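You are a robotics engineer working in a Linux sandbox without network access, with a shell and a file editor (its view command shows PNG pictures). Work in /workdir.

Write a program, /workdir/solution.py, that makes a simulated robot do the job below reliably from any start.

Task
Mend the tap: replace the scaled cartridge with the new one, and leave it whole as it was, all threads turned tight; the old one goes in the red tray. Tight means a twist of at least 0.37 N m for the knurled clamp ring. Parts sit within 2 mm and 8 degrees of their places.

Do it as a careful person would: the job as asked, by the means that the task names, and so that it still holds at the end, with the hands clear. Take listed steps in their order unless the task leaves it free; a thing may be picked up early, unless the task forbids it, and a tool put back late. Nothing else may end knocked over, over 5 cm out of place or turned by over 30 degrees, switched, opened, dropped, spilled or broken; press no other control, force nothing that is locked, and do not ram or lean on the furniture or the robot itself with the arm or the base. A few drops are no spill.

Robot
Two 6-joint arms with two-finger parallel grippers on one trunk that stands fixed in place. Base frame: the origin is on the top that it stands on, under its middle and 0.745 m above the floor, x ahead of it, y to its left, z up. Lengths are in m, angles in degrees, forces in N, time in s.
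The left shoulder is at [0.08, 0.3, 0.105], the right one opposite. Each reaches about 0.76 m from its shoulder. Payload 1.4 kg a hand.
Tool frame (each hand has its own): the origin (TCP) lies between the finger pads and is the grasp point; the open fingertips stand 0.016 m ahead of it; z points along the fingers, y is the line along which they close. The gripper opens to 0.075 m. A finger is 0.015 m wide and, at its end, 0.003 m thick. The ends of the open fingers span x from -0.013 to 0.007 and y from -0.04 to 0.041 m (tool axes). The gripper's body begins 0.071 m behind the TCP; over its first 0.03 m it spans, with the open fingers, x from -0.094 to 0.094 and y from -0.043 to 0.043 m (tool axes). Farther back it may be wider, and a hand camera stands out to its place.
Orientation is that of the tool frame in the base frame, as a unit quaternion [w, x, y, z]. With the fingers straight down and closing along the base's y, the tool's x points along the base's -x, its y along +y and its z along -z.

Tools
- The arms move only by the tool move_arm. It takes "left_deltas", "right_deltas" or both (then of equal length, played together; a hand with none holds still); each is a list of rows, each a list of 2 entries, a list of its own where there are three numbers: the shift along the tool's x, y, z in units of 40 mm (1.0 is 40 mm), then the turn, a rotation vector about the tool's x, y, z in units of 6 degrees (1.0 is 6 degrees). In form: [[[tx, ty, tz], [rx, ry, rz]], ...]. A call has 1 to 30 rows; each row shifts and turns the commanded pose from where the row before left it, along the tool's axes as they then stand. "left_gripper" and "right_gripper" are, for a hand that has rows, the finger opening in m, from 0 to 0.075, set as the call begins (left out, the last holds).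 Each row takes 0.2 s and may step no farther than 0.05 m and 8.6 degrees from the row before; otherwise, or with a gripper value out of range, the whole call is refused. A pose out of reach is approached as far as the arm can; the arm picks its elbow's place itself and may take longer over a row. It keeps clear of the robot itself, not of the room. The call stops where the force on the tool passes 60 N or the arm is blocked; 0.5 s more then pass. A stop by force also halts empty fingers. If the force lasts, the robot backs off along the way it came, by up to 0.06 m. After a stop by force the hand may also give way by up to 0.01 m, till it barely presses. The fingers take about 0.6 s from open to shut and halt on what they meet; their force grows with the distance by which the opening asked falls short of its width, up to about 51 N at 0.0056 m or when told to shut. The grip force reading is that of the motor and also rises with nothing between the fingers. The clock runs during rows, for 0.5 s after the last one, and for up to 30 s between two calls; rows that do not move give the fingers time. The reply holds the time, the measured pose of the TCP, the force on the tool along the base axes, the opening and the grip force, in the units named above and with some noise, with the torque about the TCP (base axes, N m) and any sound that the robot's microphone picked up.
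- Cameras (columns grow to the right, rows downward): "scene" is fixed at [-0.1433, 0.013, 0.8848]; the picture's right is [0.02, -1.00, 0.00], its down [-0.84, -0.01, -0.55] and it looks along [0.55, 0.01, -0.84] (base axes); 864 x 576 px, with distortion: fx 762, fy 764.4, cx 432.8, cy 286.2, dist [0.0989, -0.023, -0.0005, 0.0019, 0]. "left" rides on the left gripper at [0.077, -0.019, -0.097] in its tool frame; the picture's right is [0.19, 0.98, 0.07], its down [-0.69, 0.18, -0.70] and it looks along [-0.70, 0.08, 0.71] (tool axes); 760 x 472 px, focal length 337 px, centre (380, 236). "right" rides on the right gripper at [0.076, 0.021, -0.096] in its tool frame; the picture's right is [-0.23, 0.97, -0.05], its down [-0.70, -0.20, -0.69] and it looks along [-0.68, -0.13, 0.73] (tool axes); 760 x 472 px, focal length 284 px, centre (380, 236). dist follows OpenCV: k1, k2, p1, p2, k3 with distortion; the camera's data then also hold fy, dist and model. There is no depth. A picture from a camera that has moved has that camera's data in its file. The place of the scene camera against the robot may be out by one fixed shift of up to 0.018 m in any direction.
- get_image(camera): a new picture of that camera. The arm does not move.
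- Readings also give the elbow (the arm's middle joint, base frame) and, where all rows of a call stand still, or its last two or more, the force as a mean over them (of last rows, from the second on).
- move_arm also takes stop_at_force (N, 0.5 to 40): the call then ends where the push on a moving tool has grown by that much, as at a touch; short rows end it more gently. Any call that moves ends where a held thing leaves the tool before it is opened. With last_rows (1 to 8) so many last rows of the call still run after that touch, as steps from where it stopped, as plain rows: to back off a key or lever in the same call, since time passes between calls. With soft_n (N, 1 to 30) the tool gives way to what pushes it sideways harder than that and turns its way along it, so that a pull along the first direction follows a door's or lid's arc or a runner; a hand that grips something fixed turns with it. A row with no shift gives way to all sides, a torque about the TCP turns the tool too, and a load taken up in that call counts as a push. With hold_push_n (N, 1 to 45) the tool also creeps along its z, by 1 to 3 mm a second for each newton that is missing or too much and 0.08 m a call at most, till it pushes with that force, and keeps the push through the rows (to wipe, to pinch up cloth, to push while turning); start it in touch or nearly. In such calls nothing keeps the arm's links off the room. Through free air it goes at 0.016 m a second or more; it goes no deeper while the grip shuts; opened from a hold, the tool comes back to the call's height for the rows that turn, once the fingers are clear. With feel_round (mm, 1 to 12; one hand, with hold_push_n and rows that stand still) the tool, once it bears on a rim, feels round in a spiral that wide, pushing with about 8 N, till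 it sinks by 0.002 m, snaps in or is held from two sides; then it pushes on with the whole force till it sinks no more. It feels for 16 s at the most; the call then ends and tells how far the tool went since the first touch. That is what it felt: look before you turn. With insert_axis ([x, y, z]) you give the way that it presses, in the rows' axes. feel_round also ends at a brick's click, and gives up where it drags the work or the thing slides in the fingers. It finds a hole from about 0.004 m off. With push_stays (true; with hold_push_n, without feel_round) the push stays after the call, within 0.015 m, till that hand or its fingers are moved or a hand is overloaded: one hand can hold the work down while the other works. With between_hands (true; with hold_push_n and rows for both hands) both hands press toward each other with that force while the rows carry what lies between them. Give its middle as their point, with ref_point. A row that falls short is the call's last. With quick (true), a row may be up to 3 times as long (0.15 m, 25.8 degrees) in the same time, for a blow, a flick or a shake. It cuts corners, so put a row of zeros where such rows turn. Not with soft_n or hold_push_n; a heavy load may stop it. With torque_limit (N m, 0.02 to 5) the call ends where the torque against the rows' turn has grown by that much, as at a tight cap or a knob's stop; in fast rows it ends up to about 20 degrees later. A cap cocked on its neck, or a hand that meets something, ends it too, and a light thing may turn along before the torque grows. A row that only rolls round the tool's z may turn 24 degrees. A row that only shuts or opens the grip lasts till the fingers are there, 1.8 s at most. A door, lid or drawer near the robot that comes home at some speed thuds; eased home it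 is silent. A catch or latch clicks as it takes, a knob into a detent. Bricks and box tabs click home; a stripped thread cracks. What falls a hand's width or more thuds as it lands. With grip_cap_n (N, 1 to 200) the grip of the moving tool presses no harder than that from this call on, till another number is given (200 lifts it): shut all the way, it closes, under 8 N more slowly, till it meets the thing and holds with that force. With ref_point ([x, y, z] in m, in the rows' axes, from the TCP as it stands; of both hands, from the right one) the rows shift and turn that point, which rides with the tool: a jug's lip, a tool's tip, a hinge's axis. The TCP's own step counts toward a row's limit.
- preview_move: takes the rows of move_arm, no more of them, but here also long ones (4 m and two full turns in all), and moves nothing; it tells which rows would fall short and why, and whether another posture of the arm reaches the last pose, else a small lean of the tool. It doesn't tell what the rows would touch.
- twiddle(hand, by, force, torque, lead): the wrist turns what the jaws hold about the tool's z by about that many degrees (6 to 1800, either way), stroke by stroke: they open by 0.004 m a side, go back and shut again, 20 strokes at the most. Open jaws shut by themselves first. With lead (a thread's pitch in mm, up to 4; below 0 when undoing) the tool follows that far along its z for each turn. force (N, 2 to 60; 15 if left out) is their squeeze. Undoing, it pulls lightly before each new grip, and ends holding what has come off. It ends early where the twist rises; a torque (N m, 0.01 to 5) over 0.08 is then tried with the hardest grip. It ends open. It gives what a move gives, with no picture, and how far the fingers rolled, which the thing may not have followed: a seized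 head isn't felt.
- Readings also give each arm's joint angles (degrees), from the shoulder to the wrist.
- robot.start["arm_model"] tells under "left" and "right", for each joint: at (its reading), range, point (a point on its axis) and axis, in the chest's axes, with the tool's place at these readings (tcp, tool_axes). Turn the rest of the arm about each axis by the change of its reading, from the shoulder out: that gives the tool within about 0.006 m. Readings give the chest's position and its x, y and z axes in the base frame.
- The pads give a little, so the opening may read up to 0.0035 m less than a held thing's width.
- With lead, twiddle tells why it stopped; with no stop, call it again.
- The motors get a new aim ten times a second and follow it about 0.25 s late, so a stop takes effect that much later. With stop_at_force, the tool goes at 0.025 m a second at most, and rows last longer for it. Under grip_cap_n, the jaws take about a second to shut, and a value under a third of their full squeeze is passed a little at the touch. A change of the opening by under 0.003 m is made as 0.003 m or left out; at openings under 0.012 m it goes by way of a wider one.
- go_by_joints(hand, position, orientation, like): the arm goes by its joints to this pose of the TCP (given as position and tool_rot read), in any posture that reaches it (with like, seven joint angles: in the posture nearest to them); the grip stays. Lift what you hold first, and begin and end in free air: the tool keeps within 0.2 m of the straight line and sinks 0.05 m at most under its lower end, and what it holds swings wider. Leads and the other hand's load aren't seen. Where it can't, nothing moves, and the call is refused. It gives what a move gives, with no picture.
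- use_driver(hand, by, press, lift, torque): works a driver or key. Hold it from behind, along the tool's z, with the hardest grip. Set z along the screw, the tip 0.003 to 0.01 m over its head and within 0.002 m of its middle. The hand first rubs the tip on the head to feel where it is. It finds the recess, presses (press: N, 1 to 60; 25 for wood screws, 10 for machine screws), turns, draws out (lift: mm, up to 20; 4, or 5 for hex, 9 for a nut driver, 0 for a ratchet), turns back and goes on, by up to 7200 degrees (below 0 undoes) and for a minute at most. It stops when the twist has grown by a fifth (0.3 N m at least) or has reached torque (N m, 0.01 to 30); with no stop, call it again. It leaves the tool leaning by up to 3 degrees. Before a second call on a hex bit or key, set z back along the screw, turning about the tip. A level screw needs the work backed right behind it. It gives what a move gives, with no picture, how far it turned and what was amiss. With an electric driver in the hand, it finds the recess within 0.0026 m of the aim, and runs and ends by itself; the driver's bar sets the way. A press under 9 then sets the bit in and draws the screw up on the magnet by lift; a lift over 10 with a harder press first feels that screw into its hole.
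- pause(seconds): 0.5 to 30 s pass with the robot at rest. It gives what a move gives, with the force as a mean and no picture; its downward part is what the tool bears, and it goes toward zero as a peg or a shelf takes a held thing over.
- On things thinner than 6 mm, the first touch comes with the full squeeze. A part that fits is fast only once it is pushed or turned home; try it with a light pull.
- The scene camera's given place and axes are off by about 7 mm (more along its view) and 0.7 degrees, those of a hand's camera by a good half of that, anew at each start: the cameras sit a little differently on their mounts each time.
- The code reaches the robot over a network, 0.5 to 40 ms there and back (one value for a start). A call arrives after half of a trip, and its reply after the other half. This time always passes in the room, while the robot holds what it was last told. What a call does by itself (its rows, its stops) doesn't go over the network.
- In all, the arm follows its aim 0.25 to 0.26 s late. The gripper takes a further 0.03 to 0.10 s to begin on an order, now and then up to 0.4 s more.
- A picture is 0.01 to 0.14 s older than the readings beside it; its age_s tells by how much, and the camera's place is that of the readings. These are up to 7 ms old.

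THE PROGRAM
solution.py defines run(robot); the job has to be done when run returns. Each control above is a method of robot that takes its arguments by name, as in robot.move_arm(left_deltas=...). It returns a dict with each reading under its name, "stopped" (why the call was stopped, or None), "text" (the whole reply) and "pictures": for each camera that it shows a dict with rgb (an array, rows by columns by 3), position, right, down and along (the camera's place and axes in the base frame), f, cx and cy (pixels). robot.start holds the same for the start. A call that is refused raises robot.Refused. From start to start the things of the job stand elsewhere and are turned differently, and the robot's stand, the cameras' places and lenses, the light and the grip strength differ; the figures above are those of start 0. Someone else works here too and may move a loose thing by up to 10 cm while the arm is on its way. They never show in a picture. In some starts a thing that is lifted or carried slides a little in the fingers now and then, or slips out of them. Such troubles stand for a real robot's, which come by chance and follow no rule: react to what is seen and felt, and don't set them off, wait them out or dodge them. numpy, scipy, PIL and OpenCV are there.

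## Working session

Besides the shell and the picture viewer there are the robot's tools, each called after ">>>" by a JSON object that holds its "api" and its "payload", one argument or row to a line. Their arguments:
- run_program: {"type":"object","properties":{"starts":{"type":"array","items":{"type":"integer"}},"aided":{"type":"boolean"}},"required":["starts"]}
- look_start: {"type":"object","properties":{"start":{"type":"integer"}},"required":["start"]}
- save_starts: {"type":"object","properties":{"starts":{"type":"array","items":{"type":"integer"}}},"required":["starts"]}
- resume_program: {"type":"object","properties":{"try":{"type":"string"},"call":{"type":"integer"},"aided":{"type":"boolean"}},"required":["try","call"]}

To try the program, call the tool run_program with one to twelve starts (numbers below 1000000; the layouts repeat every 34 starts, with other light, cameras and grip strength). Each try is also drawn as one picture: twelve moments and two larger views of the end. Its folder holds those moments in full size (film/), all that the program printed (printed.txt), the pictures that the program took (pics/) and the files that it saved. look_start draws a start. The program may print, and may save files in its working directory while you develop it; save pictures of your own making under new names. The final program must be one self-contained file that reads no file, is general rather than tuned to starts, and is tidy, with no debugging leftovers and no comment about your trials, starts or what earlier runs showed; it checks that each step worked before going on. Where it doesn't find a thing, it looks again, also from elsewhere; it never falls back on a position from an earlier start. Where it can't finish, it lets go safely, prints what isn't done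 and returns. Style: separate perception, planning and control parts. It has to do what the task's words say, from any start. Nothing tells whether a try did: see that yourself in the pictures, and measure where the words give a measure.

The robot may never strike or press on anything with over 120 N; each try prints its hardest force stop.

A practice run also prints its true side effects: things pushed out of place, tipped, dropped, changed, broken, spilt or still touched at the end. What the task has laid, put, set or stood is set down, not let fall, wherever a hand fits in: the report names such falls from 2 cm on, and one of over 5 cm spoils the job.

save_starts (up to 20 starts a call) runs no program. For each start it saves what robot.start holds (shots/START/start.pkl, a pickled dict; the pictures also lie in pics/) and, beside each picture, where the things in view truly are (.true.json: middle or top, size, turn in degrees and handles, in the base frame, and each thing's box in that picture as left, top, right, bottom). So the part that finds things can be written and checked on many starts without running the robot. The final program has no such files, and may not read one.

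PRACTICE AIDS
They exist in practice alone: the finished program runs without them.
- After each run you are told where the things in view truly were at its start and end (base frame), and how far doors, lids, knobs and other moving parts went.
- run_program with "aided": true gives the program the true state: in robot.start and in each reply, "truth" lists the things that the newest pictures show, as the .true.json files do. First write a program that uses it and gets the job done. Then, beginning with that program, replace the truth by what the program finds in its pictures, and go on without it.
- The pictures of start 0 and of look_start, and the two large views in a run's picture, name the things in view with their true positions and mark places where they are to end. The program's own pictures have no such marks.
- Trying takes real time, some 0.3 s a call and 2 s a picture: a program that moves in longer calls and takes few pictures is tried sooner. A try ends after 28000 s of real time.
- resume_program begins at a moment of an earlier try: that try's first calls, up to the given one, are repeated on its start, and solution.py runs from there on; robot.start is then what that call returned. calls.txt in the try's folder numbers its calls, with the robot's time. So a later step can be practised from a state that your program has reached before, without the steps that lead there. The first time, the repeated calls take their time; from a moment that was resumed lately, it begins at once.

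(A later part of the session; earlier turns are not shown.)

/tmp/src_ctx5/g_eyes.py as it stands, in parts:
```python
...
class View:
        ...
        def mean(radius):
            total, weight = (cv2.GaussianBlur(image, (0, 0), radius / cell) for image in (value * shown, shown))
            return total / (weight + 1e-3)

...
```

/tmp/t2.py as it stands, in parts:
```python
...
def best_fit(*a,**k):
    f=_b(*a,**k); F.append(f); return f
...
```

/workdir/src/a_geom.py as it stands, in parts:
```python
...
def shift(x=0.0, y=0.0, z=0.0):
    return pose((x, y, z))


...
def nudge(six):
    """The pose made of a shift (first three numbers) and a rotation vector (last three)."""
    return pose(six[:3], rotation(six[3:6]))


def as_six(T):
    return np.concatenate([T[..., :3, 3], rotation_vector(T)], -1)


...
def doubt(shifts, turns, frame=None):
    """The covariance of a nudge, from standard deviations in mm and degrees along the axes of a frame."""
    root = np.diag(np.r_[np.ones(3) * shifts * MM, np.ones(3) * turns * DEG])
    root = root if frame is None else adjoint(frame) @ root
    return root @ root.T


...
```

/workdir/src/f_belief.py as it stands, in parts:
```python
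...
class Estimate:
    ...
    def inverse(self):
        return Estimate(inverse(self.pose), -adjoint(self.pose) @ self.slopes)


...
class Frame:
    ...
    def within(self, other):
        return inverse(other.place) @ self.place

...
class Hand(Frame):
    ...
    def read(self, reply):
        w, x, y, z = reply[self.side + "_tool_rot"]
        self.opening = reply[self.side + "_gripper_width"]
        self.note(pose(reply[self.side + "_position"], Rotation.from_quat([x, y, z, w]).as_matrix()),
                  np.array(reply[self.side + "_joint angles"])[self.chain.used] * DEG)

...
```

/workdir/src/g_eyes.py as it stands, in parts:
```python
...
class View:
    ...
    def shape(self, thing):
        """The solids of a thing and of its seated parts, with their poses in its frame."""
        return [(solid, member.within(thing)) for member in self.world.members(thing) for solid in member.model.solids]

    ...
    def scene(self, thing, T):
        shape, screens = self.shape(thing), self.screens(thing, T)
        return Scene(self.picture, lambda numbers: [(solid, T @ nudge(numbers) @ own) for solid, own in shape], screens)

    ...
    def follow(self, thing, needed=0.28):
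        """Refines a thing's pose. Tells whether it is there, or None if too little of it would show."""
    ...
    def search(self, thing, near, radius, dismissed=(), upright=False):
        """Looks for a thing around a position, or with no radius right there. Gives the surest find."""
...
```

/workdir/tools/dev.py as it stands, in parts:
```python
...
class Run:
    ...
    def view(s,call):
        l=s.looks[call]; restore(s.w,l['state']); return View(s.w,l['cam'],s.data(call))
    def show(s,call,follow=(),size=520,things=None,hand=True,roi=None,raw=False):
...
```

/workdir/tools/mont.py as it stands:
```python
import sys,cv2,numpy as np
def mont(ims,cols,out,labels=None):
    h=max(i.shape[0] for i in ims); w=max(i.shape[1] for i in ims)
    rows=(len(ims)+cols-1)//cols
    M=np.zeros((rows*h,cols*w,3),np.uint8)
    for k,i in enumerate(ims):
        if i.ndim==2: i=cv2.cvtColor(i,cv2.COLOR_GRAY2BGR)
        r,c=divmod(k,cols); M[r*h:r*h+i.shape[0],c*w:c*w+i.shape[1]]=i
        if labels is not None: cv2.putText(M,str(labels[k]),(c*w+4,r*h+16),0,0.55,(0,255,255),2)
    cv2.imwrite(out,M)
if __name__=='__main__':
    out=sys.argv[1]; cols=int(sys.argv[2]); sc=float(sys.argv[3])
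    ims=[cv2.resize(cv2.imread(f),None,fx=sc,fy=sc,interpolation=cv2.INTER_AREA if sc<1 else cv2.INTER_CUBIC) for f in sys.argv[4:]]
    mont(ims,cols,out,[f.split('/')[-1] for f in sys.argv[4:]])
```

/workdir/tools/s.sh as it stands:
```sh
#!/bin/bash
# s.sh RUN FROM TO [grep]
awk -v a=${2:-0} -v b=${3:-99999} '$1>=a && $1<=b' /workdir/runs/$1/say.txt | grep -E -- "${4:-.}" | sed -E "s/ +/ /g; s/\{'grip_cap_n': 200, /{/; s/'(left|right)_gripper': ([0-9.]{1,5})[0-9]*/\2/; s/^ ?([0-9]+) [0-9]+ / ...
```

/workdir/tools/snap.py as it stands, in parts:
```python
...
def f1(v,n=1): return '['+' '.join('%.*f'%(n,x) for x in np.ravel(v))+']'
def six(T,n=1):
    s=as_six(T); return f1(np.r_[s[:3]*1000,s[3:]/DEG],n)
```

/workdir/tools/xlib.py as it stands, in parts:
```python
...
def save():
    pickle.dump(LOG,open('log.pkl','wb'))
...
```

>>> {"api": "resume_program", "payload": {
  "try": "039_start119",
  "call": 105,
  "aided": true
}}

```text
start 119: the program ran to its end; ended at 185 s after 2 calls; force stops 0; side effects: mt body is still touched; mt knurled ring is still touched; picture: runs/040_start119/film.png
truly, at the start (base frame, m): spare basin mixer middle [0.333, 0.207, 0.057], turned -60.0 degrees; new cartridge middle [0.228, 0.434, 0.035], turned -124.0 degrees; dome cover middle [0.36, 0.223, 0.118], turned -60.0 degrees; mixer lever middle [0.332, 0.207, 0.154], turned -60.0 degrees; lever plug middle [0.36, 0.223, 0.164], turned -60.0 degrees; red tray top [0.366, 0.034, 0.001], turned -83.0 degrees; mixer leaflet middle [0.579, 0.438, 0.13], turned -86.0 degrees; grey spares tray middle [0.302, 0.49, 0.003], turned -101.0 degrees; red tray middle [0.366, 0.034, 0.011], turned -83.0 degrees; orange t-shirt middle [0.59, 0.051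, 0.019], its own corners (two of the hem, then the upper outer ends) [[0.638, 0.08, 0.0], [0.587, 0.045, -0.001], [0.552, 0.109, -0.002], [0.646, -0.058, -0.001]], the middle of its top edge [0.549, 0.012, -0.001], 22% lying open
truly, at the end (base frame, m): spare basin mixer middle [0.333, 0.207, 0.057], turned -60.0 degrees; new cartridge middle [0.228, 0.434, 0.035], turned -124.0 degrees; knurled clamp ring middle [0.234, 0.077, 0.177], turned 106.0 degrees; dome cover middle [0.264, 0.533, 0.018], turned -19.0 degrees; mixer lever middle [0.336, 0.419, 0.018], turned -20.0 degrees; lever plug middle [0.347, 0.451, 0.028], turned -20.0 degrees; scaled cartridge middle [0.359, 0.222, 0.118], turned -60.0 degrees; red tray top [0.366, 0.034, 0.001], turned -83.0 degrees; red tray middle [0.366, 0.034, 0.011], turned -83.0 degrees; orange t-shirt middle [0.59, 0.051, 0.019], its own corners (two of the hem, then the upper outer ends) [[0.638, 0.08, 0.0], [0.587, 0.045, -0.001], [0.552, 0.109, -0.002], [0.646, -0.058, -0.001]], the middle of its top edge [0.549, 0.012, -0.001], 22% lying open; grey spares tray middle [0.302, 0.49, 0.003], turned -101.0 degrees; mixer leaflet middle [0.579, 0.438, 0.13], turned -86.0 degrees
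left hand would fall short: row 9, 10, 11, 12, 13 (row 9: the arm would meet the other arm; short by 0.004 m and 0.0 degrees; another posture of the arm reaches the last pose)
clock: 184.8
left_position: [0.227, 0.0584, 0.2007]
left_tool_rot: [0.172, 0.34, 0.921, -0.086]
left_wrist_force: [-1.2, 1.0, -3.0]
left_wrist_torque: [-0.03, -0.02, 0.01]
left_gripper_width: 0.0492
left_finger_force: 57.9
left_joint angles: [54.9, -4.0, 0.0, 91.3, 70.8, 93.0, 13.8]
left_elbow: [0.061, 0.299, 0.3681]
left hand out of reach, approached as far as the arm can: row 9 (row 9: the arm would meet the other arm; short by 0.008 m and 1.0 degrees)
right_position: [0.3563, 0.1844, 0.0378]
right_tool_rot: [0.009, 0.001, 0.913, 0.408]
right_wrist_force: [0.5, 0.9, 21.2]
right_wrist_torque: [0.21, 0.27, 0.07]
right_gripper_width: 0.0
right_finger_force: 44.4
right_joint angles: [46.8, 45.4, 0.0, 77.8, 16.8, 60.2, 58.0]
right_elbow: [0.202, -0.1478, 0.2899]
left joints allow a turn about the tool's z of: [0.0, -110.0]
chest position: [0.0, 0.0, 0.1049]
chest axes: [[1.0, 0.0, 0.0002], [0.0, 1.0, 0.0001], [-0.0002, -0.0001, 1.0]]
```

```bash
cd /workdir && sed -n '/^class Run/,$p' tools/dev.py | head -60; W=200 tools/s.sh 039_start120 0 337 'see l lever' | cut -c1-190
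```

```text
class Run:
    def __init__(s,name):
        L=stream(f'/workdir/runs/{name}/looks.pkl'); s.start=L[0]; s.looks={l['call']:l for l in L[1:]}; s.w=World(s.start); s.name=name
    def data(s,call):
        l=s.looks[call]; return dict(l['pic'],rgb=cv2.imdecode(l['pic']['png'],1))
    def view(s,call):
        l=s.looks[call]; restore(s.w,l['state']); return View(s.w,l['cam'],s.data(call))
    def show(s,call,follow=(),size=520,things=None,hand=True,roi=None,raw=False):
        v=s.view(call); w=s.w
        for n in follow: v.follow(getattr(w,n))
        fb=inverse(v.camera.place); th=[getattr(w,n) for n in things] if things else [t for t in w.things if w.known(t)]
        so=[(x,fb@t.place) for t in th for x in t.model.solids]
        if roi is None and things:
            px=Outline(v.picture,so).pixels
            if len(px): c=(px.min(0)+px.max(0))/2; h=(px.max(0)-px.min(0)).max()/2+30; roi=[int(x) for x in (*np.maximum(c-h,0),*np.minimum(c+h,[v.picture.width,v.picture.height]))]
        if hand and v.camera.parent: so+=[(x,fb@v.camera.parent.place) for x in hand_solids(v.camera.parent.opening,1.0)]
        if roi is None: roi=(0,0,v.picture.width,v.picture.height)
        if raw: so=[(so[0][0],shift(z=-1))]
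        return overlay(v.picture,so,roi=roi,size=size,flip=v.camera.parent is not None)
def moves_of(name,skip=('plug',)):
    r=Run(name); last={}
    for c,l in r.looks.items():
        for t in l['truth'] or []:
            if 'centre' in t and not any(k in t['name'] for k in skip):
                p=np.array(t['centre']); n=t['name']
                if n in last and length(p-last[n][1])>0.004 and p[2]<0.06 and last[n][1][2]<0.06 or (n in last and 'leaflet' in n and length(p-last[n][1])>0.004): print(name,last[n][0],'->',c,n,np.round((p-last[n][1])*1000))
                last[n]=(c,p)
def sends_of(n):
    f=open('/workdir/runs/%s/moves.pkl'%n,'rb'); out=[]
    while 1:
        try: out.append(pickle.load(f))
        except EOFError: return out
31 see l lever 0.33/0.38 n275 d[-0.2 0.1 0.2 0.3 0.3 -0.0] held[4.3 0.2 19.7 -0.3 21.2 -0.1] ontap[-1.7 -0.2 25.1 -0.2 0.9 -0.2] TRUE[-1 -1 25 0 0 -0]
33 see l lever 0.52/0.49 n272 d[0.0 0 -0.1 0.1 -0.2 0.1] held[4.3 0.1 19.8 -0.1 21.1 -0.0]
40 see l lever 0.51/0.49 n280 d[1.2 -0.4 -0.7 -0.1 0.3 0.3] err[4 5 -3 1]
328 see l lever 0.54/0.54 n281 d[-1.1 0.5 -1.1 -0.1 0.3 0.1] err[1 7 -4 1]
330 see l lever 0.55/0.53 n264 d[-0.7 -0.6 0.7 0.1 0 -0.1] err[0 7 -3 1]
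336 see l lever 0.40/0.41 n262 d[0.2 0.7 -0.5 1.2 -0.3 -0.1] held[5.4 0.1 23.0 -0.1 20.8 -0.0] ontap[-2.0 1.7 20.8 0.4 0.5 -0.3] TRUE[-3 -3 20 0 0 -1]
```

```bash
cd /workdir && export OMP_NUM_THREADS=1 OPENBLAS_NUM_THREADS=1 && cat > /tmp/v.py <<'E'
exec(open('/workdir/tools/dev.py').read())
r=Run('039_start120')
a=[r.show(339,follow=('tap','lever'),things=['lever'],size=640,hand=False),r.show(339,things=['lever'],size=640,raw=True)]
b=[r.show(339,follow=('tap','lever'),things=['tap','new','dome'],size=640,hand=True),r.show(330,follow=('lever',),things=['lever'],size=640,hand=False)]
ims=[np.array(x) for x in a+b]
H=max(i.shape[0] for i in ims); Wd=max(i.shape[1] for i in ims)
ims=[np.pad(i,((0,H-i.shape[0]),(0,Wd-i.shape[1]),(0,0))) for i in ims]
from PIL import Image
Image.fromarray(np.vstack([np.hstack(ims[:2]),np.hstack(ims[2:])])).save('/workdir/view/a.png')
E
python3 /tmp/v.py
```

```text
(no output)
```

View /workdir/view/a.png

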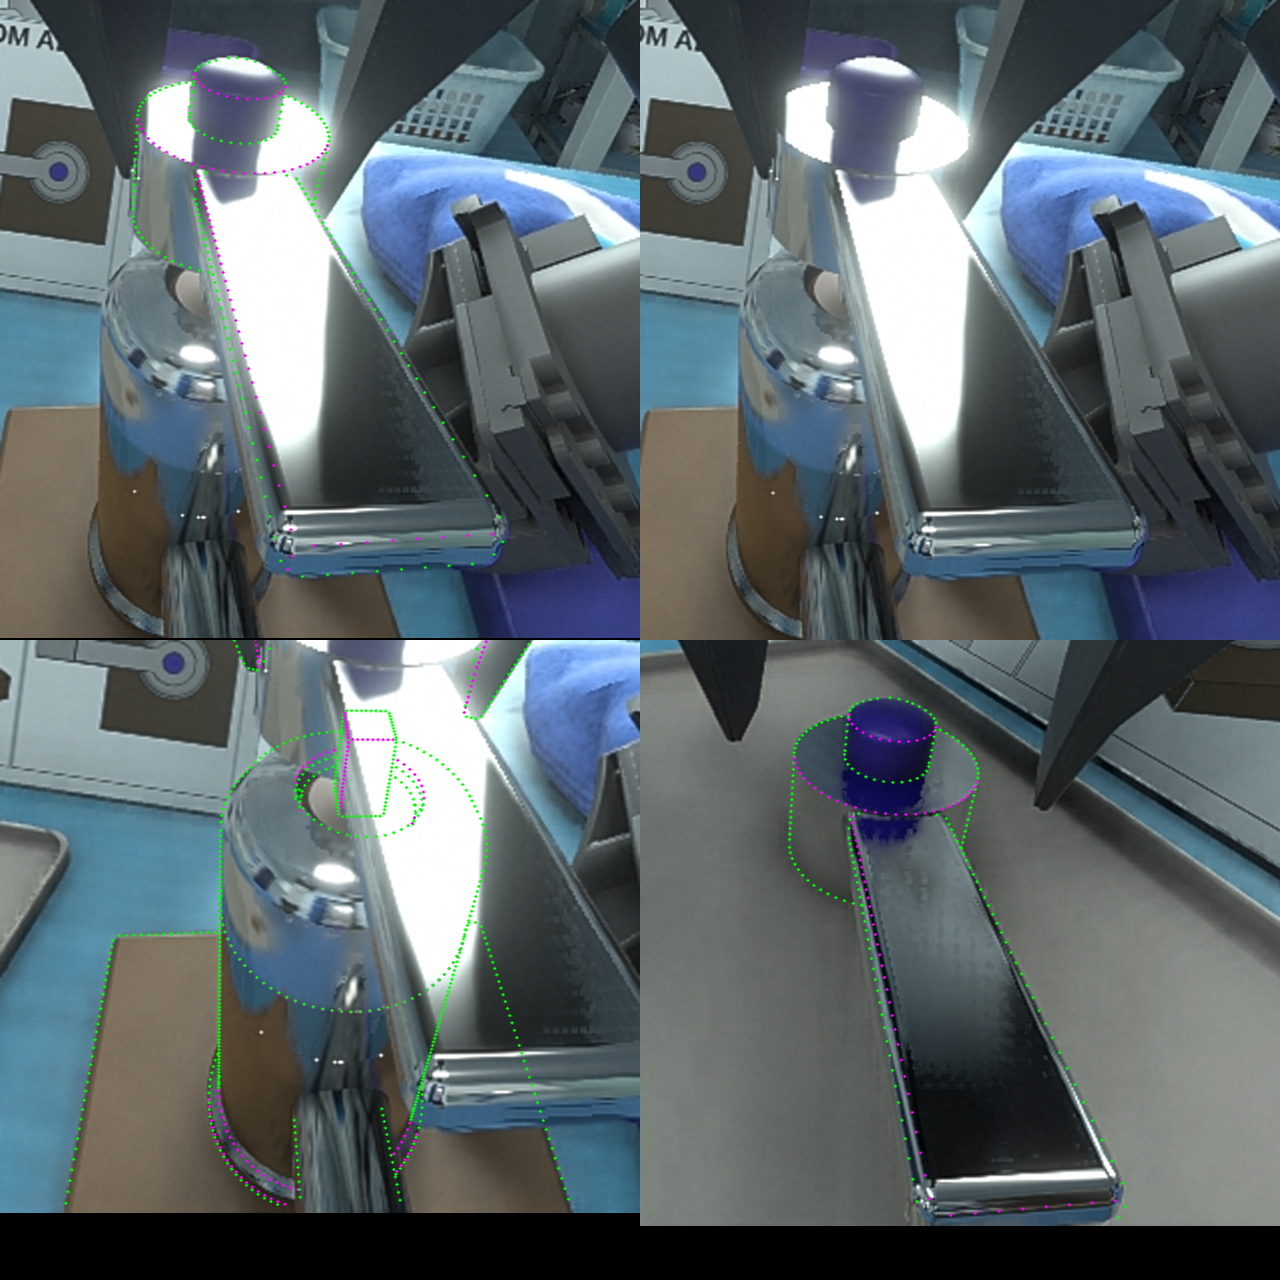

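```bash
cd /workdir && export OMP_NUM_THREADS=1 OPENBLAS_NUM_THREADS=1 && grep -n -A14 'def true_place' tools/snap.py; cat > /tmp/st.py <<'E'
import re,glob,sys,numpy as np
tot={}
for f in sorted(sum((glob.glob('/workdir/runs/%s_*/say.txt'%r) for r in sys.argv[1:]),[])):
    out={}; last=None; cur=None
    for l in open(f):
        m=re.search(r'see l ([a-z ]+?) (True|None|False) (\S*) n(\d+) d\[(.*?)\] +held\[.*?\] ontap\[(.*?)\] TRUE\[(.*?)\]',l)
        if m: last=np.array(m[6].split(),float)[:3]-np.array(m[7].split(),float)[:3]
        m=re.search(r'>start_on (\w+)',l)
        if m: cur=m[1]; out[cur]=[last,0,None]; mode='s'
        if cur and ' bear ' in l and 'ontap' in l:
            if mode=='s': out[cur][1]+=1
            elif out[cur][2] is None: out[cur][2]=np.array(re.search(r'ontap\[(.*?)\]',l)[1].split(),float)[:2]
        if '>push_home' in l: mode='p'
        if '>let_go' in l or 'TROUBLE' in l: cur=None
    print(f.split('/')[-2][-8:],' | '.join('%s %s n%d'%(k[:3],' '.join('%4.1f'%x for x in v[0]),(v[1]+2)//5) for k,v in out.items()), out.get('lever',[0,0,0])[2])
    for k,v in out.items(): tot.setdefault(k,[]).append([*v[0],(v[1]+2)//5])
for k,v in tot.items(): print(k,np.mean(v,0).round(2),np.std(v,0).round(2))
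E
python3 /tmp/st.py 035 039
```

```text
14:def true_place(tr,name):
15-    for t in tr or []:
16-        if TRUE_NAMES.get(name,name) in t['name'] and 'foot_top_z' in t:
17-            return shift(*t['centre'][:2],t['foot_top_z'][0])@turn(z=t['yaw']*DEG)@shift(y=TRUE_OFFS.get(t['name'],0)*MM)
18-def f1(v,n=1): return '['+' '.join('%.*f'%(n,x) for x in np.ravel(v))+']'
19-def six(T,n=1):
20-    s=as_six(T); return f1(np.r_[s[:3]*1000,s[3:]/DEG],n)
start102 new -0.1  0.7  0.9 n0 | cla  0.1  0.5  0.1 n0 | dom  0.3  0.7 -0.3 n1 | lev -0.8  0.7  0.9 n0 [ 0.6 -0.9]
start103 new  0.2 -0.5  0.5 n1 | cla -0.5  0.2  0.0 n0 | dom  0.3  0.1 -0.2 n1 | lev  0.7  2.0  1.3 n1 [0.2 1.7]
start104 new  0.7  0.1 -0.7 n0 | cla -0.2 -0.1 -0.3 n0 | dom  0.1  1.3 -0.3 n3 | lev -1.7  2.0  3.4 n0 [-0.8  0.4]
start105 new -0.2 -0.8  1.2 n0 | cla  0.5  0.4  0.0 n0 | dom  0.1 -0.8  0.3 n1 | lev  0.8  0.9  0.2 n1 [-0.4  1.3]
start106 new -0.8  1.4 -2.0 n0 | cla -0.1 -0.6 -0.4 n0 | dom -0.2 -0.3 -0.3 n1 | lev  0.5  3.6 -0.8 n3 [-1.   3.7]
start107 new -0.1 -0.2 -0.2 n0 | cla  0.7 -0.6 -0.7 n0 | dom  0.7 -0.3 -0.1 n0 | lev -0.9  0.8 -0.4 n0 [-0.9  0.2]
start116 new -0.7 -1.1  1.3 n0 | cla  0.8 -0.2  0.4 n0 | dom -0.6 -0.8  1.4 n0 | lev -1.0 -0.3  2.1 n0 [-0.7 -0. ]
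start117 new -0.2  0.1 -0.1 n1 | cla -0.6  0.5 -0.6 n0 | dom  0.1 -0.5  0.4 n1 | lev -0.8  0.8  0.1 n1 [-1.2  2.1]
start126 new -0.2 -0.6  0.2 n0 | cla -2.1  0.4 -0.4 n0 | dom -0.1  0.1  0.6 n1 | lev  0.8  2.3  0.0 n1 [0.9 1. ]
start127 new -0.3  0.0  1.3 n1 | cla  0.6  0.4 -0.7 n0 | dom -1.0 -0.3  0.7 n1 | lev  0.3  1.3  1.2 n0 [ 1.2 -0.4]
start128 new  0.8  0.3  1.2 n0 | cla  0.9  0.3 -0.3 n0 | dom -0.3 -0.3  0.7 n1 | lev -0.6  0.4  1.3 n1 [-1.5  0. ]
start129 new  0.0  0.0  0.1 n0 | cla -0.2 -0.5  0.2 n0 | dom  0.0  0.2  0.9 n1 | lev -0.4  3.2  0.8 n1 [-0.2  1.7]
start108 new -0.7 -0.6  1.8 n0 | cla -1.0 -0.2 -0.1 n0 | dom -1.3  0.0  1.0 n1 | lev  0.2  1.1  2.5 n1 [ 0.2 -0.2]
start109 new  1.0 -0.2  0.7 n0 | cla -0.1  0.9 -0.3 n0 | dom -1.4 -1.3  1.9 n0 | lev  0.6  0.5  0.0 n0 [0.6 0.3]
start110 new  0.7 -0.3  0.5 n0 | cla  0.7  0.9 -0.3 n0 | dom -0.7  0.4 -0.9 n1 | lev  1.6  4.3 -0.9 n3 [0.  3.8]
start111 new  0.1 -0.8  1.0 n0 | cla  0.0  0.1  0.1 n0 | dom -0.8 -0.1  1.1 n2 | lev -0.2  2.8  2.4 n1 [0.6 1.8]
start112 new  0.4 -1.3  0.2 n0 | cla  1.8 -0.2 -0.6 n0 | dom  1.4 -0.4  0.7 n2 | lev  2.2  2.3  1.2 n0 [ 0.9 -0.3]
start113 new  0.2 -0.5  0.6 n0 | cla  0.3 -0.1 -0.7 n0 | dom  0.2 -0.3  0.2 n2 | lev  1.1  3.6 -1.7 n3 [-0.4  3.2]
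start114 new  0.3 -1.0  0.4 n0 | cla -0.4  0.6 -0.1 n0 | dom  0.4  0.3 -0.4 n1 | lev -0.5  0.6  1.4 n1 [ 0.4 -0.2]
start115 new -1.1 -0.9  0.8 n0 | cla -0.5 -0.2 -1.0 n1 | dom -0.5 -0.3 -0.1 n1 | lev -0.1  1.3  0.4 n1 [-0.8  2.4]
start118 new  0.2 -0.6  0.0 n0 | cla  0.8  0.1 -0.3 n0 | dom  0.4  0.0  0.4 n1 | lev  0.2  2.8 -0.8 n1 [-0.   2.6]
start119 new  0.9 -1.3  1.7 n0 | cla  0.8 -0.2  0.4 n0 | dom -1.0 -1.6  0.5 n0 | lev -0.1  1.8  0.3 n1 [0.3 1.1]
start120 new -0.3 -0.2  1.8 n0 | cla  0.6  1.0 -0.1 n0 | dom -0.6  0.5  1.1 n1 | lev  1.2  4.2 -0.4 n3 [-0.4  4.7]
start121 new -0.2 -0.1  1.1 n0 | cla -0.6  0.1 -0.2 n0 | dom -0.7 -1.0  0.5 n1 | lev  0.8  1.5  2.7 n0 [-0.3  0.9]
new [ 0.03 -0.35  0.6   0.12] [0.54 0.62 0.84 0.33]
clamp [ 0.1   0.15 -0.25  0.04] [0.78 0.45 0.35 0.2 ]
dome [-0.22 -0.2   0.41  1.04] [0.65 0.62 0.64 0.68]
lever [0.16 1.85 0.72 1.  ] [0.9  1.25 1.26 1.  ]
```

```bash
cd /workdir && cat src/c_fit.py | sed -n 95,274p; W=200 tools/s.sh 039_start120 285 345 'see l tap' | cut -c1-120
```

```text
    return result


def edge_rows(solids):
    """The edges of all solids that have a weight, in the camera frame."""
    rows = []
    for solid, T in solids:
        if solid.weight > 0:
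            T = T @ solid.frame
            own = solid.edges(inverse(T)[:3, 3])
            R = T[:3, :3].T
            rows.append(np.c_[own[:, :3] @ R + T[:3, 3], own[:, 3:6] @ R, own[:, 6:9] @ R, own[:, 9]])
    return rows


class Outline:
    """The visible edge points of posed solids in one picture, with the picture's edges near each."""
    CANDIDATES = 3

    def __init__(self, picture, solids, screens=()):
        self.picture = picture
        rows = edge_rows(solids)
        drawn = [solid for solid, _ in solids if solid.weight > 0]
        owner = np.repeat(np.arange(len(drawn)), [len(r) for r in rows])
        rows = np.vstack(rows)
        pixels = picture.project(rows[:, :3])
        along = picture.project(rows[:, :3] + 0.1 * MM * rows[:, 3:6]) - pixels
        keep = np.flatnonzero((rows[:, 9] > 0) & (rows[:, 2] > 0.02) & picture.shows(pixels, 3))
        keep = keep[~hidden(rows[keep, :3], [*solids, *screens])]
        self.index, self.drawn, self.owner = keep, drawn, owner[keep]
        self.points, self.pixels, self.along = rows[keep, :3], pixels[keep], unit(along[keep])
        normal = self.along[:, ::-1] * [1, -1]
        outward = picture.project(self.points + 0.1 * MM * rows[keep, 6:9]) - self.pixels
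        self.normal = normal * np.where((outward * normal).sum(1) < 0, -1, 1)[:, None]
        self.rim = rows[keep, 9] == 1
        self.weight = np.array([solid.weight for solid in drawn])[self.owner]

    def strength(self, reach):
        """Edge strength (0 to 1) and raw contrast along each point's normal, in steps of half a pixel."""
        offsets = np.arange(-2 * int(reach) - 5, 2 * int(reach) + 6) * 0.5
        line = self.pixels[:, None] + offsets[:, None] * self.normal[:, None]
        strips = [self.picture.sample(line + k * self.along[:, None]) for k in (-1.3, 0, 1.3)]
        profile = sum(strips) / 3
        contrast = np.linalg.norm(profile[:, 5:-3] - profile[:, 3:-5], axis=2)
        sideways = np.linalg.norm(strips[2] - strips[0], axis=2)[:, 4:-4] / 2.6
        level = profile.mean(2)[:, 4:-4]
        strength = contrast ** 2 / (contrast ** 2 + (3.0 + 0.05 * level) ** 2 + 6 * sideways ** 2)
        for k, solid in enumerate(self.drawn):
            rows = np.flatnonzero((self.owner == k) & self.rim)
            if solid.colour and len(rows):
                own = tint(profile[rows], solid.colour)
                strength[rows] *= np.clip(0.15 + (own[:, :-8] - own[:, 8:]) / 0.25, 0.05, 1.6)
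        return offsets[4:-4], strength * self.picture.shows(line[:, 4:-4], 1), contrast

    def search(self, reach):
        offsets, strength, contrast = self.strength(reach)
        left, middle, right = contrast[:, :-2], contrast[:, 1:-1], contrast[:, 2:]
        nearby = ndimage.maximum_filter1d(contrast, 11, axis=1)[:, 1:-1]
        score = np.where((middle >= left) & (middle > right), strength[:, 1:-1] * middle / (nearby + 1e-6), 0)
        fine = offsets[1:-1] + 0.25 * np.clip((left - right) / np.minimum(left - 2 * middle + right, -1e-6), -1, 1)
        best = np.argsort(-score * np.exp(-0.5 * (fine / (reach + 1)) ** 2), axis=1)[:, :self.CANDIDATES]
        self.found, self.score = np.take_along_axis(fine, best, 1), np.take_along_axis(score, best, 1)

    def offsets(self, solids):
        """How far each point has moved along its normal when the solids are posed anew."""
        moved = np.vstack(edge_rows(solids))[self.index, :3]
        return ((self.picture.project(moved) - self.pixels) * self.normal).sum(1)

    def rough_scores(self, pixels, chosen, blur):
        """How well places of the chosen points (sets, points, 2) lie on edges that run the right way."""
        nx, ny = self.normal[chosen].T
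        field = self.picture.sample(pixels, self.picture.field(None, blur))
        score = field[..., 0] * (nx ** 2 - ny ** 2) + field[..., 1] * 2 * nx * ny
        colours = np.array([solid.colour or "" for solid in self.drawn])[self.owner[chosen]]
        for colour in set(colours) - {""}:
            rows = np.flatnonzero((colours == colour) & self.rim[chosen])
            if len(rows):
                field = self.picture.sample(pixels[:, rows], self.picture.field(colour, blur))
                score[:, rows] = 0.4 * score[:, rows] - 1.2 * (field[..., 0] * nx[rows] + field[..., 1] * ny[rows])
        return score * self.weight[chosen] * self.picture.shows(pixels)

    def all_round(self, scores, chosen=slice(None)):
        """A mean of the points' scores that is high only if every side of every solid has its share."""
        sides = self.owner[chosen] * 8 + np.round(bearing(self.normal[chosen]) / (np.pi / 4)) % 8
        members = sides[:, None] == np.unique(sides)
        means = np.maximum(scores @ members / members.sum(0), 0)
        return np.exp(np.average(np.log(means + 0.08), -1, np.sqrt(members.sum(0)))) - 0.08


class Scene:
    """A picture, a function that poses solids in its camera's frame by some numbers, and what may hide them."""

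    def __init__(self, picture, solids, screens=()):
        self.picture, self.solids, self.screens = picture, solids, screens

    def outline(self, numbers):
        return Outline(self.picture, self.solids(numbers), self.screens)


class Fit:
    """Finds the numbers of a scene at which its solids best meet the edges; prior is their covariance about zero."""
    SHARED = 5.0  # neighbouring edge points share their errors, so this many count as one

    def __init__(self, scene, prior, start, reaches=(4, 2)):
        self.scene, self.prior, self.numbers = scene, np.linalg.inv(prior), start
        self.covariance, self.count, self.total, self.support, self.all_round = prior, 0, 0.0, 0.0, 0.0
        for reach in reaches:
            self.refine(reach)

    @property
    def merit(self):
        return self.total * np.exp(-0.008 * self.numbers @ self.prior @ self.numbers)

    def refine(self, reach):
        outline = self.scene.outline(self.numbers)
        self.count = len(outline.index)
        if self.count < 8:
            self.support = self.all_round = self.total = 0.0
            return
        slopes = np.array([outline.offsets(self.scene.solids(self.numbers + step)) / 1e-5
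                           for step in 1e-5 * np.eye(len(self.numbers))]).T
        outline.search(reach)
        change = np.zeros(len(self.numbers))
        for sigma in np.geomspace(0.6 * reach, max(0.2 * reach, 0.55), 8):
            misses = outline.found - (slopes @ change)[:, None]
            match = outline.score * np.exp(-0.5 * (misses / sigma) ** 2)
            share = match / (match.sum(1, keepdims=True) + 0.2)
            trust = outline.weight / (self.SHARED * (0.7 * sigma) ** 2)
            information = slopes.T @ (slopes * (trust * share.sum(1))[:, None]) + self.prior
            pull = slopes.T @ (trust * (share * misses).sum(1)) - self.prior @ (self.numbers + change)
            change += np.linalg.solve(information, pull)
        self.numbers = self.numbers + change
        self.covariance = np.linalg.inv(information)
        matches = np.minimum((outline.score * np.exp(-0.5 * (misses / 0.8) ** 2)).max(1), 1)
        self.total = float(matches @ outline.weight)
        self.support, self.all_round = self.total / outline.weight.sum(), outline.all_round(matches)


def rough_guesses(scene, prior, keep):
    """A few different guesses for the numbers of a scene, best first, from a random search over the prior."""
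    root, start = np.linalg.cholesky(prior), np.zeros(len(prior))
    outline = scene.outline(start)
    chosen = np.arange(len(outline.index))[::len(outline.index) // 220 + 1]
    if not len(chosen):
        return [start]
    moved = [np.vstack(edge_rows(scene.solids(0.02 * column)))[outline.index[chosen], :3] for column in root.T]
    slopes = (scene.picture.project(np.array(moved)) - outline.pixels[chosen]) / 0.02
    flat = slopes.reshape(len(root), -1)
    metric = 2 * flat @ flat.T / flat.shape[1]
    if np.trace(metric) < 1.5 ** 2:
        return [start]

    def scores(trials, blur):
        total = outline.rough_scores(outline.pixels[chosen] + np.tensordot(trials, slopes, 1), chosen, blur).sum(1)
        return total * np.exp(-0.012 * (trials ** 2).sum(1))

    def distinct(trials, values, count, apart):
        picked = []
        while len(picked) < count and values.max() > -np.inf:
            picked.append(trials[np.argmax(values)])
            gaps = trials - picked[-1]
            values = np.where(((gaps @ metric) * gaps).sum(1) < apart ** 2, -np.inf, values)
        return np.array(picked)

    random, draws = np.random.default_rng(0), int(np.clip(6 * np.trace(metric), 400, 6000))
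    trials = random.normal(size=(draws, len(root))) * random.uniform(0.4, 1.5, (draws, 1))
    best = distinct(trials, scores(trials, 3.0), 3 * keep, 5.0)
    for blur, size in ((3.0, 3.0), (3.0, 2.0), (1.5, 1.5), (1.5, 1.0), (1.5, 0.7)):
        local = np.linalg.cholesky(np.linalg.inv(metric / size ** 2 + 4 * np.eye(len(root))))
        trials = best[:, None] + random.normal(size=(60, len(root))) @ local.T * np.linspace(0, 1, 60)[:, None] ** 0.3
        values = scores(trials.reshape(-1, len(root)), blur).reshape(len(best), -1)
        best, values = trials[np.arange(len(best)), values.argmax(1)], values.max(1)
    return [root @ guess for guess in distinct(best, values, keep, 2.0)]


def best_fit(scene, prior, keep=3):
    """The best of the fits that begin at the rough guesses."""
    fit = max((Fit(scene, prior, guess) for guess in rough_guesses(scene, prior, keep)), key=lambda f: f.merit)
    fit.refine(2)
    return fit
287 see l tap 0.55/0.50 n536 d[-0.5 0.9 0.6 0.1 0 0.2] err[3 4 -2 1]
294 see l tap 0.60/0.59 n541 d[-0.5 0.1 0.2 0 0.0 -0.1] err[4 4 -3 1]
310 see l tap 0.52/0.52 n617 d[-0.1 0.8 0.2 0.1 0 -0.2] err[4 4 -2 1]
313 see l tap 0.59/0.60 n552 d[2.2 -1.1 -1.4 0 0 -1.0] err[4 4 -2 1]
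325 see l tap 0.61/0.60 n608 d[-0.6 1.8 -1.2 0 0.1 -0.1] err[4 4 -2 1]
336 see l tap 0.51/0.51 n411 d[1.3 -0.8 0.9 0 -0.2 0.2] err[4 4 -3 1]
339 see l tap 0.51/0.51 n393 d[0.4 -0.6 0.1 -0.1 0 0.1] err[4 4 -3 1]
342 see l tap 0.52/0.52 n398 d[0.3 0 0 0 0 0.0] err[4 4 -3 1]
```

```bash
cd /workdir && cat src/f_belief.py
```

```text
# ======================================================================================
# Perception, part 2: what is believed about the things, the cameras and the arms
# ======================================================================================

class Estimate:
    """A pose, and how its error (a nudge in its own frame) follows from the errors of the filter's numbers."""

    def __init__(self, T, slopes):
        self.pose, self.slopes = T, slopes

    def __matmul__(self, other):
        return Estimate(self.pose @ other.pose, adjoint(inverse(other.pose)) @ self.slopes + other.slopes)

    def inverse(self):
        return Estimate(inverse(self.pose), -adjoint(self.pose) @ self.slopes)


class Filter:
    """One Kalman filter over the errors of all frames."""

    def __init__(self):
        self.frames, self.covariance = [], np.zeros((0, 0))

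    def add(self, frame, covariance):
        slots = slice(len(self.covariance), len(self.covariance) + len(covariance))
        self.covariance = np.pad(self.covariance, (0, len(covariance)))
        self.covariance[slots, slots] = covariance
        self.frames.append(frame)
        return slots

    def spread(self, estimate):
        return estimate.slopes @ self.covariance @ estimate.slopes.T

    def update(self, estimate, prior, mean, covariance):
        """Takes in a fit of an estimate's nudge that started from the given prior."""
        gain = self.covariance @ estimate.slopes.T @ np.linalg.inv(prior)
        self.covariance = self.covariance - gain @ (prior - covariance) @ gain.T
        self.covariance = (self.covariance + self.covariance.T) / 2
        for frame in self.frames:
            frame.correct((gain @ mean)[frame.slots])


class Frame:
    """An uncertain pose in a parent frame."""

    def __init__(self, filter_, parent, T, covariance):
        self.filter, self.parent, self.pose = filter_, parent, T
        self.slots = filter_.add(self, covariance)

    def own_slopes(self):
        return np.eye(6)

    def estimate(self):
        slopes = np.zeros((6, len(self.filter.covariance)))
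        slopes[:, self.slots] = self.own_slopes()
        own = Estimate(self.pose, slopes)
        return self.parent.estimate() @ own if self.parent else own

    def seen_from(self, other):
        return other.estimate().inverse() @ self.estimate()

    @property
    def place(self):
        """The pose in the base frame."""
        return self.parent.place @ self.pose if self.parent else self.pose

    @property
    def position(self):
        return self.place[:3, 3]

    def within(self, other):
        return inverse(other.place) @ self.place

    def correct(self, change):
        self.pose = self.pose @ nudge(change)

    def loosen(self, covariance):
        self.filter.covariance[self.slots, self.slots] += covariance

    def attach(self, parent, T, covariance, inherited=(0, 0, 0, 0, 0, 0)):
        """Puts the frame at T in a new parent; the marked parts of its error stay what they were."""
        change = np.eye(len(self.filter.covariance))
        change[self.slots] = self.seen_from(parent).slopes * np.array(inherited)[:, None]
        self.filter.covariance = change @ self.filter.covariance @ change.T
        self.parent, self.pose = parent, T
        self.loosen(covariance)


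class Hand(Frame):
    """Where a tool truly is. Each joint is off its reading by a steady offset and by play that changes."""
    OFFSET, PLAY = 1.8 * DEG, 0.35 * DEG

    def __init__(self, filter_, start, side):
        super().__init__(filter_, None, None, np.diag(np.repeat([self.OFFSET, self.PLAY], 6) ** 2))
        self.side, self.chain, self.errors = side, Chain(start, side), np.zeros(12)
        self.joints, self.troubled = self.chain.home, []  # troubled: postures in which something went wrong
        self.read(start)
        mount = inverse(self.chain.forward(self.joints)) @ Picture(start["pictures"][side]).given
        self.camera, self.given_mount = Frame(filter_, self, mount, doubt((2.5, 2.5, 4), 0.35)), mount
        self.bulk = Bulk(self.chain, mount[:3, 3])

    @property
    def offsets(self):
        return self.errors[:6] + self.errors[6:]

    def read(self, reply):
        w, x, y, z = reply[self.side + "_tool_rot"]
        self.opening = reply[self.side + "_gripper_width"]
        self.note(pose(reply[self.side + "_position"], Rotation.from_quat([x, y, z, w]).as_matrix()),
                  np.array(reply[self.side + "_joint angles"])[self.chain.used] * DEG)

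    def note(self, tool, angles):
        """Takes in a new reading of the tool's pose. The farther a joint has gone, the less is known of its play."""
        joints = self.chain.solve(tool, angles, -10 * DEG)[0][0]
        travel = np.abs(joints - self.joints)
        keep = np.ones(len(self.filter.covariance))
        keep[self.slots][6:] = np.exp(-np.minimum(travel / (10 * DEG), 0.03) - travel / (25 * DEG)
                                      - travel.max() / (80 * DEG))
        self.filter.covariance *= np.outer(keep, keep)
        self.filter.covariance += np.diag((1 - keep ** 2) * self.PLAY ** 2)
        self.joints = joints
        self.correct(self.errors * (keep[self.slots] - 1))

    def strain(self):
        """Notes that a great load has come or gone, under which the joints give unread."""
        self.loosen(np.diag(np.repeat([0, 1 * DEG], 6) ** 2))

    def correct(self, change):
        self.errors = self.errors + change
        self.pose = self.chain.forward(self.joints + self.offsets)

    def own_slopes(self):
        slopes = np.kron(np.eye(2), self.pose[:3, :3].T) @ self.chain.slopes(self.joints + self.offsets)[1]
        return np.c_[slopes, slopes]

    def readings_for(self, targets, near=None):
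        """The joint readings at which the tool is truly at each target, and by how far it falls short."""
        joints, short = self.chain.solve(targets, near, -6 * DEG)
        return joints - self.offsets, short

    def balls(self, joints=None, opening=None, **load):
        joints = self.joints if joints is None else joints
        return self.bulk.balls(joints + self.offsets, self.opening if opening is None else opening, **load)


class Thing(Frame):
    """A thing of the job. It has no parent while it is not known where it is."""

    def __init__(self, filter_, model):
        super().__init__(filter_, None, np.eye(4), doubt(1, 1))
        self.model, self.name, self.seated = model, model.name, False
        self.makeshift = None  # the width at which it is gripped, if that is not by its proper grip

    @property
    def width(self):
        return self.makeshift or self.model.width

    @property
    def middle(self):
        return apply(self.place, self.model.middle)

    def attach(self, *arguments, **options):
        super().attach(*arguments, **options)
        self.seated = False

    def lose(self):
        self.parent, self.pose, self.seated = None, self.place, False


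class World:
    """All frames that the job needs."""

    def __init__(self, start):
        self.filter = Filter()
        self.table = Frame(self.filter, None, np.eye(4), doubt((0, 0, 7), 0))
        self.hands = self.left, self.right = [Hand(self.filter, start, side) for side in ("left", "right")]
        scene = Frame(self.filter, None, Picture(start["pictures"]["scene"]).given, doubt((9, 9, 14), 0.6))
        self.cameras = {"scene": scene, "left": self.left.camera, "right": self.right.camera}
        self.things = [Thing(self.filter, model) for model in (
            TAP, GREY_TRAY, RED_TRAY, OLD_CARTRIDGE, NEW_CARTRIDGE, RING, DOME, LEVER, LEAFLET)]
        (self.tap, self.grey_tray, self.red_tray, self.old, self.new, self.ring, self.dome, self.lever,
         self.leaflet) = self.things
        for part in (self.old, self.ring, self.dome, self.lever):
            self.seat(part)

    def seat(self, part):
        part.attach(self.tap, shift(z=part.model.seat), doubt(0.1, 0.1))
        part.seated = True

    def hold(self, hand, part, T):
        """Notes that a part is in the fingers, which fix it best along the line on which they close."""
        part.attach(hand, T, doubt((0.8, 0.15, 1), (0.4, 1.2, 0.4), inverse(T)) + doubt(0, (0, 0, 1.5)))

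    def known(self, frame):
        return frame in (self.table, *self.hands) or (frame is not None and self.known(frame.parent))

    def held_by(self, hand):
        return next((thing for thing in self.things if thing.parent is hand), None)

    def members(self, thing):
        """A thing and the parts that are seated in it."""
        return [thing] + [part for part in self.things if part.seated and part.parent is thing]

    def inside(self, tray, positions):
        """How far positions lie within the outline of a tray."""
        return (tray.model.half - np.abs(apply(inverse(tray.place), positions)[..., :2])).min(-1)

    def floor(self, positions):
        """The height of what a thing would stand on at each position."""
        height = np.zeros(np.shape(positions)[:-1])
        for tray in filter(self.known, (self.grey_tray, self.red_tray)):
            height = np.where(self.inside(tray, positions) > 0, Tray.FLOOR, height)
        if self.known(self.tap):
            beside_plate = TAP.solids[0].beyond(apply(inverse(self.tap.place), positions))[..., :2].max(-1)
            height = np.where(beside_plate < 0, PLATE_TOP, height)
        return height + self.table.position[2]

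    def resting(self, part, place):
        """A pose, raised or lowered until the part rests on what is under it."""
        return shift(z=self.floor(place[:3, 3]) - part.model.lowest(place)) @ place

    def stand(self, thing, place, covariance, **options):
        """Notes that a thing rests on the table or in a tray, at a pose in the base frame."""
        thing.attach(self.table, inverse(self.table.place) @ place, covariance, **options)
```

```bash
cd /workdir && export OMP_NUM_THREADS=1 OPENBLAS_NUM_THREADS=1 && cat > /tmp/lv.py <<'E'
exec(open('/workdir/tools/dev.py').read())
import re
def cases(*runs):
  for f in sorted(sum((glob.glob('/workdir/runs/%s_*/say.txt'%r) for r in runs),[])):
    first=None; on=False
    for l in open(f):
        if '>line_up lever' in l: on=True; calls=[]
        m=re.search(r'see l lever True (\S*) n(\d+) d\[(.*?)\] +held\[.*?\] ontap\[(.*?)\] TRUE\[(.*?)\]',l)
        if m and on: calls.append((int(l.split()[0]),np.array(m[5].split(),float)[:3]))
        if '>start_on lever' in l and on: on=False; first=calls
    if first: yield f.split('/')[-2],first
if __name__=='__main__':
  for name,calls in cases('035','039'):
    r=Run(name); c,true=calls[-1]; v=r.view(c); w=r.w; v.follow(w.tap); v.follow(w.lever); L=w.lever
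    def err(T): return (inverse(w.tap.place)@T)[:3,3]*1000-[0,0,140.5]-true
    T=L.within(v.camera); sc=v.scene(L,T); f0=Fit(sc,doubt(.01,.01),np.zeros(6)); f=best_fit(sc,doubt(5,5),5)
    Tt=w.tap.within(v.camera); g=best_fit(v.scene(w.tap,Tt),doubt(5,3),5)
    top=(inverse(shift(z=.14))@nudge(g.numbers)@shift(z=.14))
    print(name[-3:],'f%.0f'%v.picture.focal[0],f1(err(L.place)),'%.2f'%f0.support,'free',six(nudge(f.numbers)),'%.2f'%f.support,'tap',six(top),'cam',f1(as_six(inverse(w.left.given_mount)@v.camera.pose)[:3]*1000))
E
python3 /tmp/lv.py
```

```text
102 f269 [-0.8 0.7 0.9] 0.48 free [1.3 -0.3 -0.2 -0.1 -2.6 3.9] 0.48 tap [-0.5 0.4 -0.1 -0.2 -0.2 0.2] cam [2.1 1.0 -1.5]
103 f295 [0.7 2.0 1.3] 0.49 free [2.4 5.1 -2.8 0.9 -2.2 0.8] 0.50 tap [-0.0 -0.3 0.0 0.1 -0.0 0.2] cam [-3.0 2.0 -0.8]
104 f316 [-1.7 2.0 3.4] 0.53 free [0.0 -0.0 0.0 0.1 -0.0 -0.0] 0.54 tap [-0.8 1.3 -0.4 -0.6 -0.4 -0.4] cam [-1.6 0.9 -6.1]
105 f293 [0.8 0.9 0.2] 0.46 free [-0.1 0.3 -0.1 0.2 0.1 0.1] 0.45 tap [-0.1 -0.3 0.1 0.1 -0.0 0.2] cam [-1.9 2.0 0.4]
106 f280 [0.5 3.6 -0.8] 0.40 free [-1.1 -0.0 0.1 0.6 1.6 -0.0] 0.42 tap [-1.2 2.2 0.5 -1.1 -0.5 0.5] cam [-1.4 -0.2 -1.5]
107 f308 [-0.9 0.8 -0.4] 0.55 free [-0.1 -0.1 -0.0 -0.1 0.3 0.1] 0.55 tap [-0.3 -0.1 -0.1 0.1 -0.1 -0.2] cam [0.5 2.0 -10.6]
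116 f285 [-1.0 -0.3 2.1] 0.57 free [-0.3 0.3 -0.4 -0.6 0.0 0.4] 0.57 tap [-0.0 -0.5 0.2 0.2 -0.0 -0.2] cam [1.9 2.2 2.0]
117 f309 [-0.8 0.8 0.1] 0.47 free [-0.2 0.2 -0.1 -0.0 0.4 -0.0] 0.48 tap [-0.2 -0.3 0.3 0.0 -0.1 -0.2] cam [1.9 1.7 2.3]
126 f282 [0.8 2.3 0.0] 0.43 free [-0.4 -0.0 0.1 0.2 1.2 -0.1] 0.47 tap [-0.2 0.4 0.0 -0.1 -0.1 0.1] cam [-0.1 4.8 -4.4]
127 f330 [0.3 1.3 1.2] 0.53 free [0.1 -0.2 0.0 -0.3 -0.3 0.4] 0.53 tap [0.1 -0.3 0.1 0.1 0.0 -0.1] cam [4.7 1.2 -1.0]
128 f332 [-0.6 0.4 1.3] 0.48 free [0.0 -0.1 0.0 -0.1 0.2 -0.0] 0.48 tap [0.1 0.3 -0.3 -0.1 0.1 0.3] cam [3.7 -0.1 1.7]
129 f308 [-0.4 3.2 0.8] 0.40 free [-0.1 0.0 -0.0 0.0 0.2 -0.0] 0.42 tap [-0.4 0.8 -0.6 -0.1 -0.0 0.1] cam [-0.8 -0.5 5.0]
108 f298 [0.2 1.1 2.5] 0.40 free [-0.1 -0.5 0.4 0.2 -0.2 0.1] 0.44 tap [-0.0 0.5 0.2 -0.2 0.0 -0.1] cam [0.2 -3.5 0.2]
109 f271 [0.6 0.5 -0.0] 0.59 free [-0.0 -0.1 0.0 -0.0 0.3 0.0] 0.60 tap [0.2 0.2 0.3 -0.2 0.1 -0.1] cam [5.0 4.9 -2.1]
110 f279 [1.6 4.3 -0.9] 0.40 free [-1.0 -2.1 0.7 -1.4 0.8 -0.9] 0.39 tap [-0.0 0.0 0.2 -0.1 0.0 0.0] cam [3.2 1.0 0.2]
111 f289 [-0.2 2.8 2.4] 0.48 free [0.1 0.2 -0.1 0.2 -0.1 -0.0] 0.48 tap [-0.3 0.2 1.0 -0.3 -0.1 -0.2] cam [0.9 3.2 5.7]
112 f301 [2.2 2.3 1.2] 0.50 free [0.1 -0.1 -0.0 0.0 -0.3 0.0] 0.51 tap [0.4 0.1 0.2 -0.1 0.2 0.0] cam [2.2 -2.3 -6.6]
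113 f269 [1.1 3.6 -1.7] 0.50 free [-0.6 -1.5 0.6 -0.9 0.9 -0.9] 0.51 tap [0.2 0.3 0.1 -0.2 0.1 -0.1] cam [3.1 -1.0 -2.1]
114 f276 [-0.5 0.6 1.4] 0.50 free [-0.0 1.1 -0.3 1.2 0.2 0.2] 0.51 tap [0.0 -0.4 0.3 0.1 -0.0 -0.4] cam [2.5 0.1 2.3]
115 f293 [-0.1 1.3 0.4] 0.47 free [0.0 0.5 -0.2 0.1 -0.1 0.1] 0.50 tap [-0.1 -0.5 0.1 0.2 -0.0 0.2] cam [1.8 1.5 -7.7]
118 f299 [0.2 2.8 -0.8] 0.44 free [-0.4 -0.7 0.7 0.5 0.3 0.2] 0.49 tap [-0.2 -0.2 0.1 0.1 -0.1 0.0] cam [-2.8 -0.8 -7.2]
119 f336 [-0.1 1.8 0.3] 0.51 free [-0.1 0.4 -0.1 0.1 0.1 0.1] 0.51 tap [-0.4 -0.1 -0.2 0.2 -0.2 0.5] cam [1.2 3.7 -0.1]
120 f314 [1.2 4.2 -0.4] 0.40 free [0.5 1.6 -2.4 -1.5 0.4 -0.5] 0.40 tap [0.4 0.6 -0.1 -0.3 0.2 0.3] cam [0.3 -2.4 3.6]
121 f312 [0.8 1.5 2.7] 0.45 free [0.2 1.1 -0.2 1.2 -0.6 1.5] 0.51 tap [0.0 0.1 0.1 -0.1 0.0 -0.1] cam [0.8 1.3 2.8]
```

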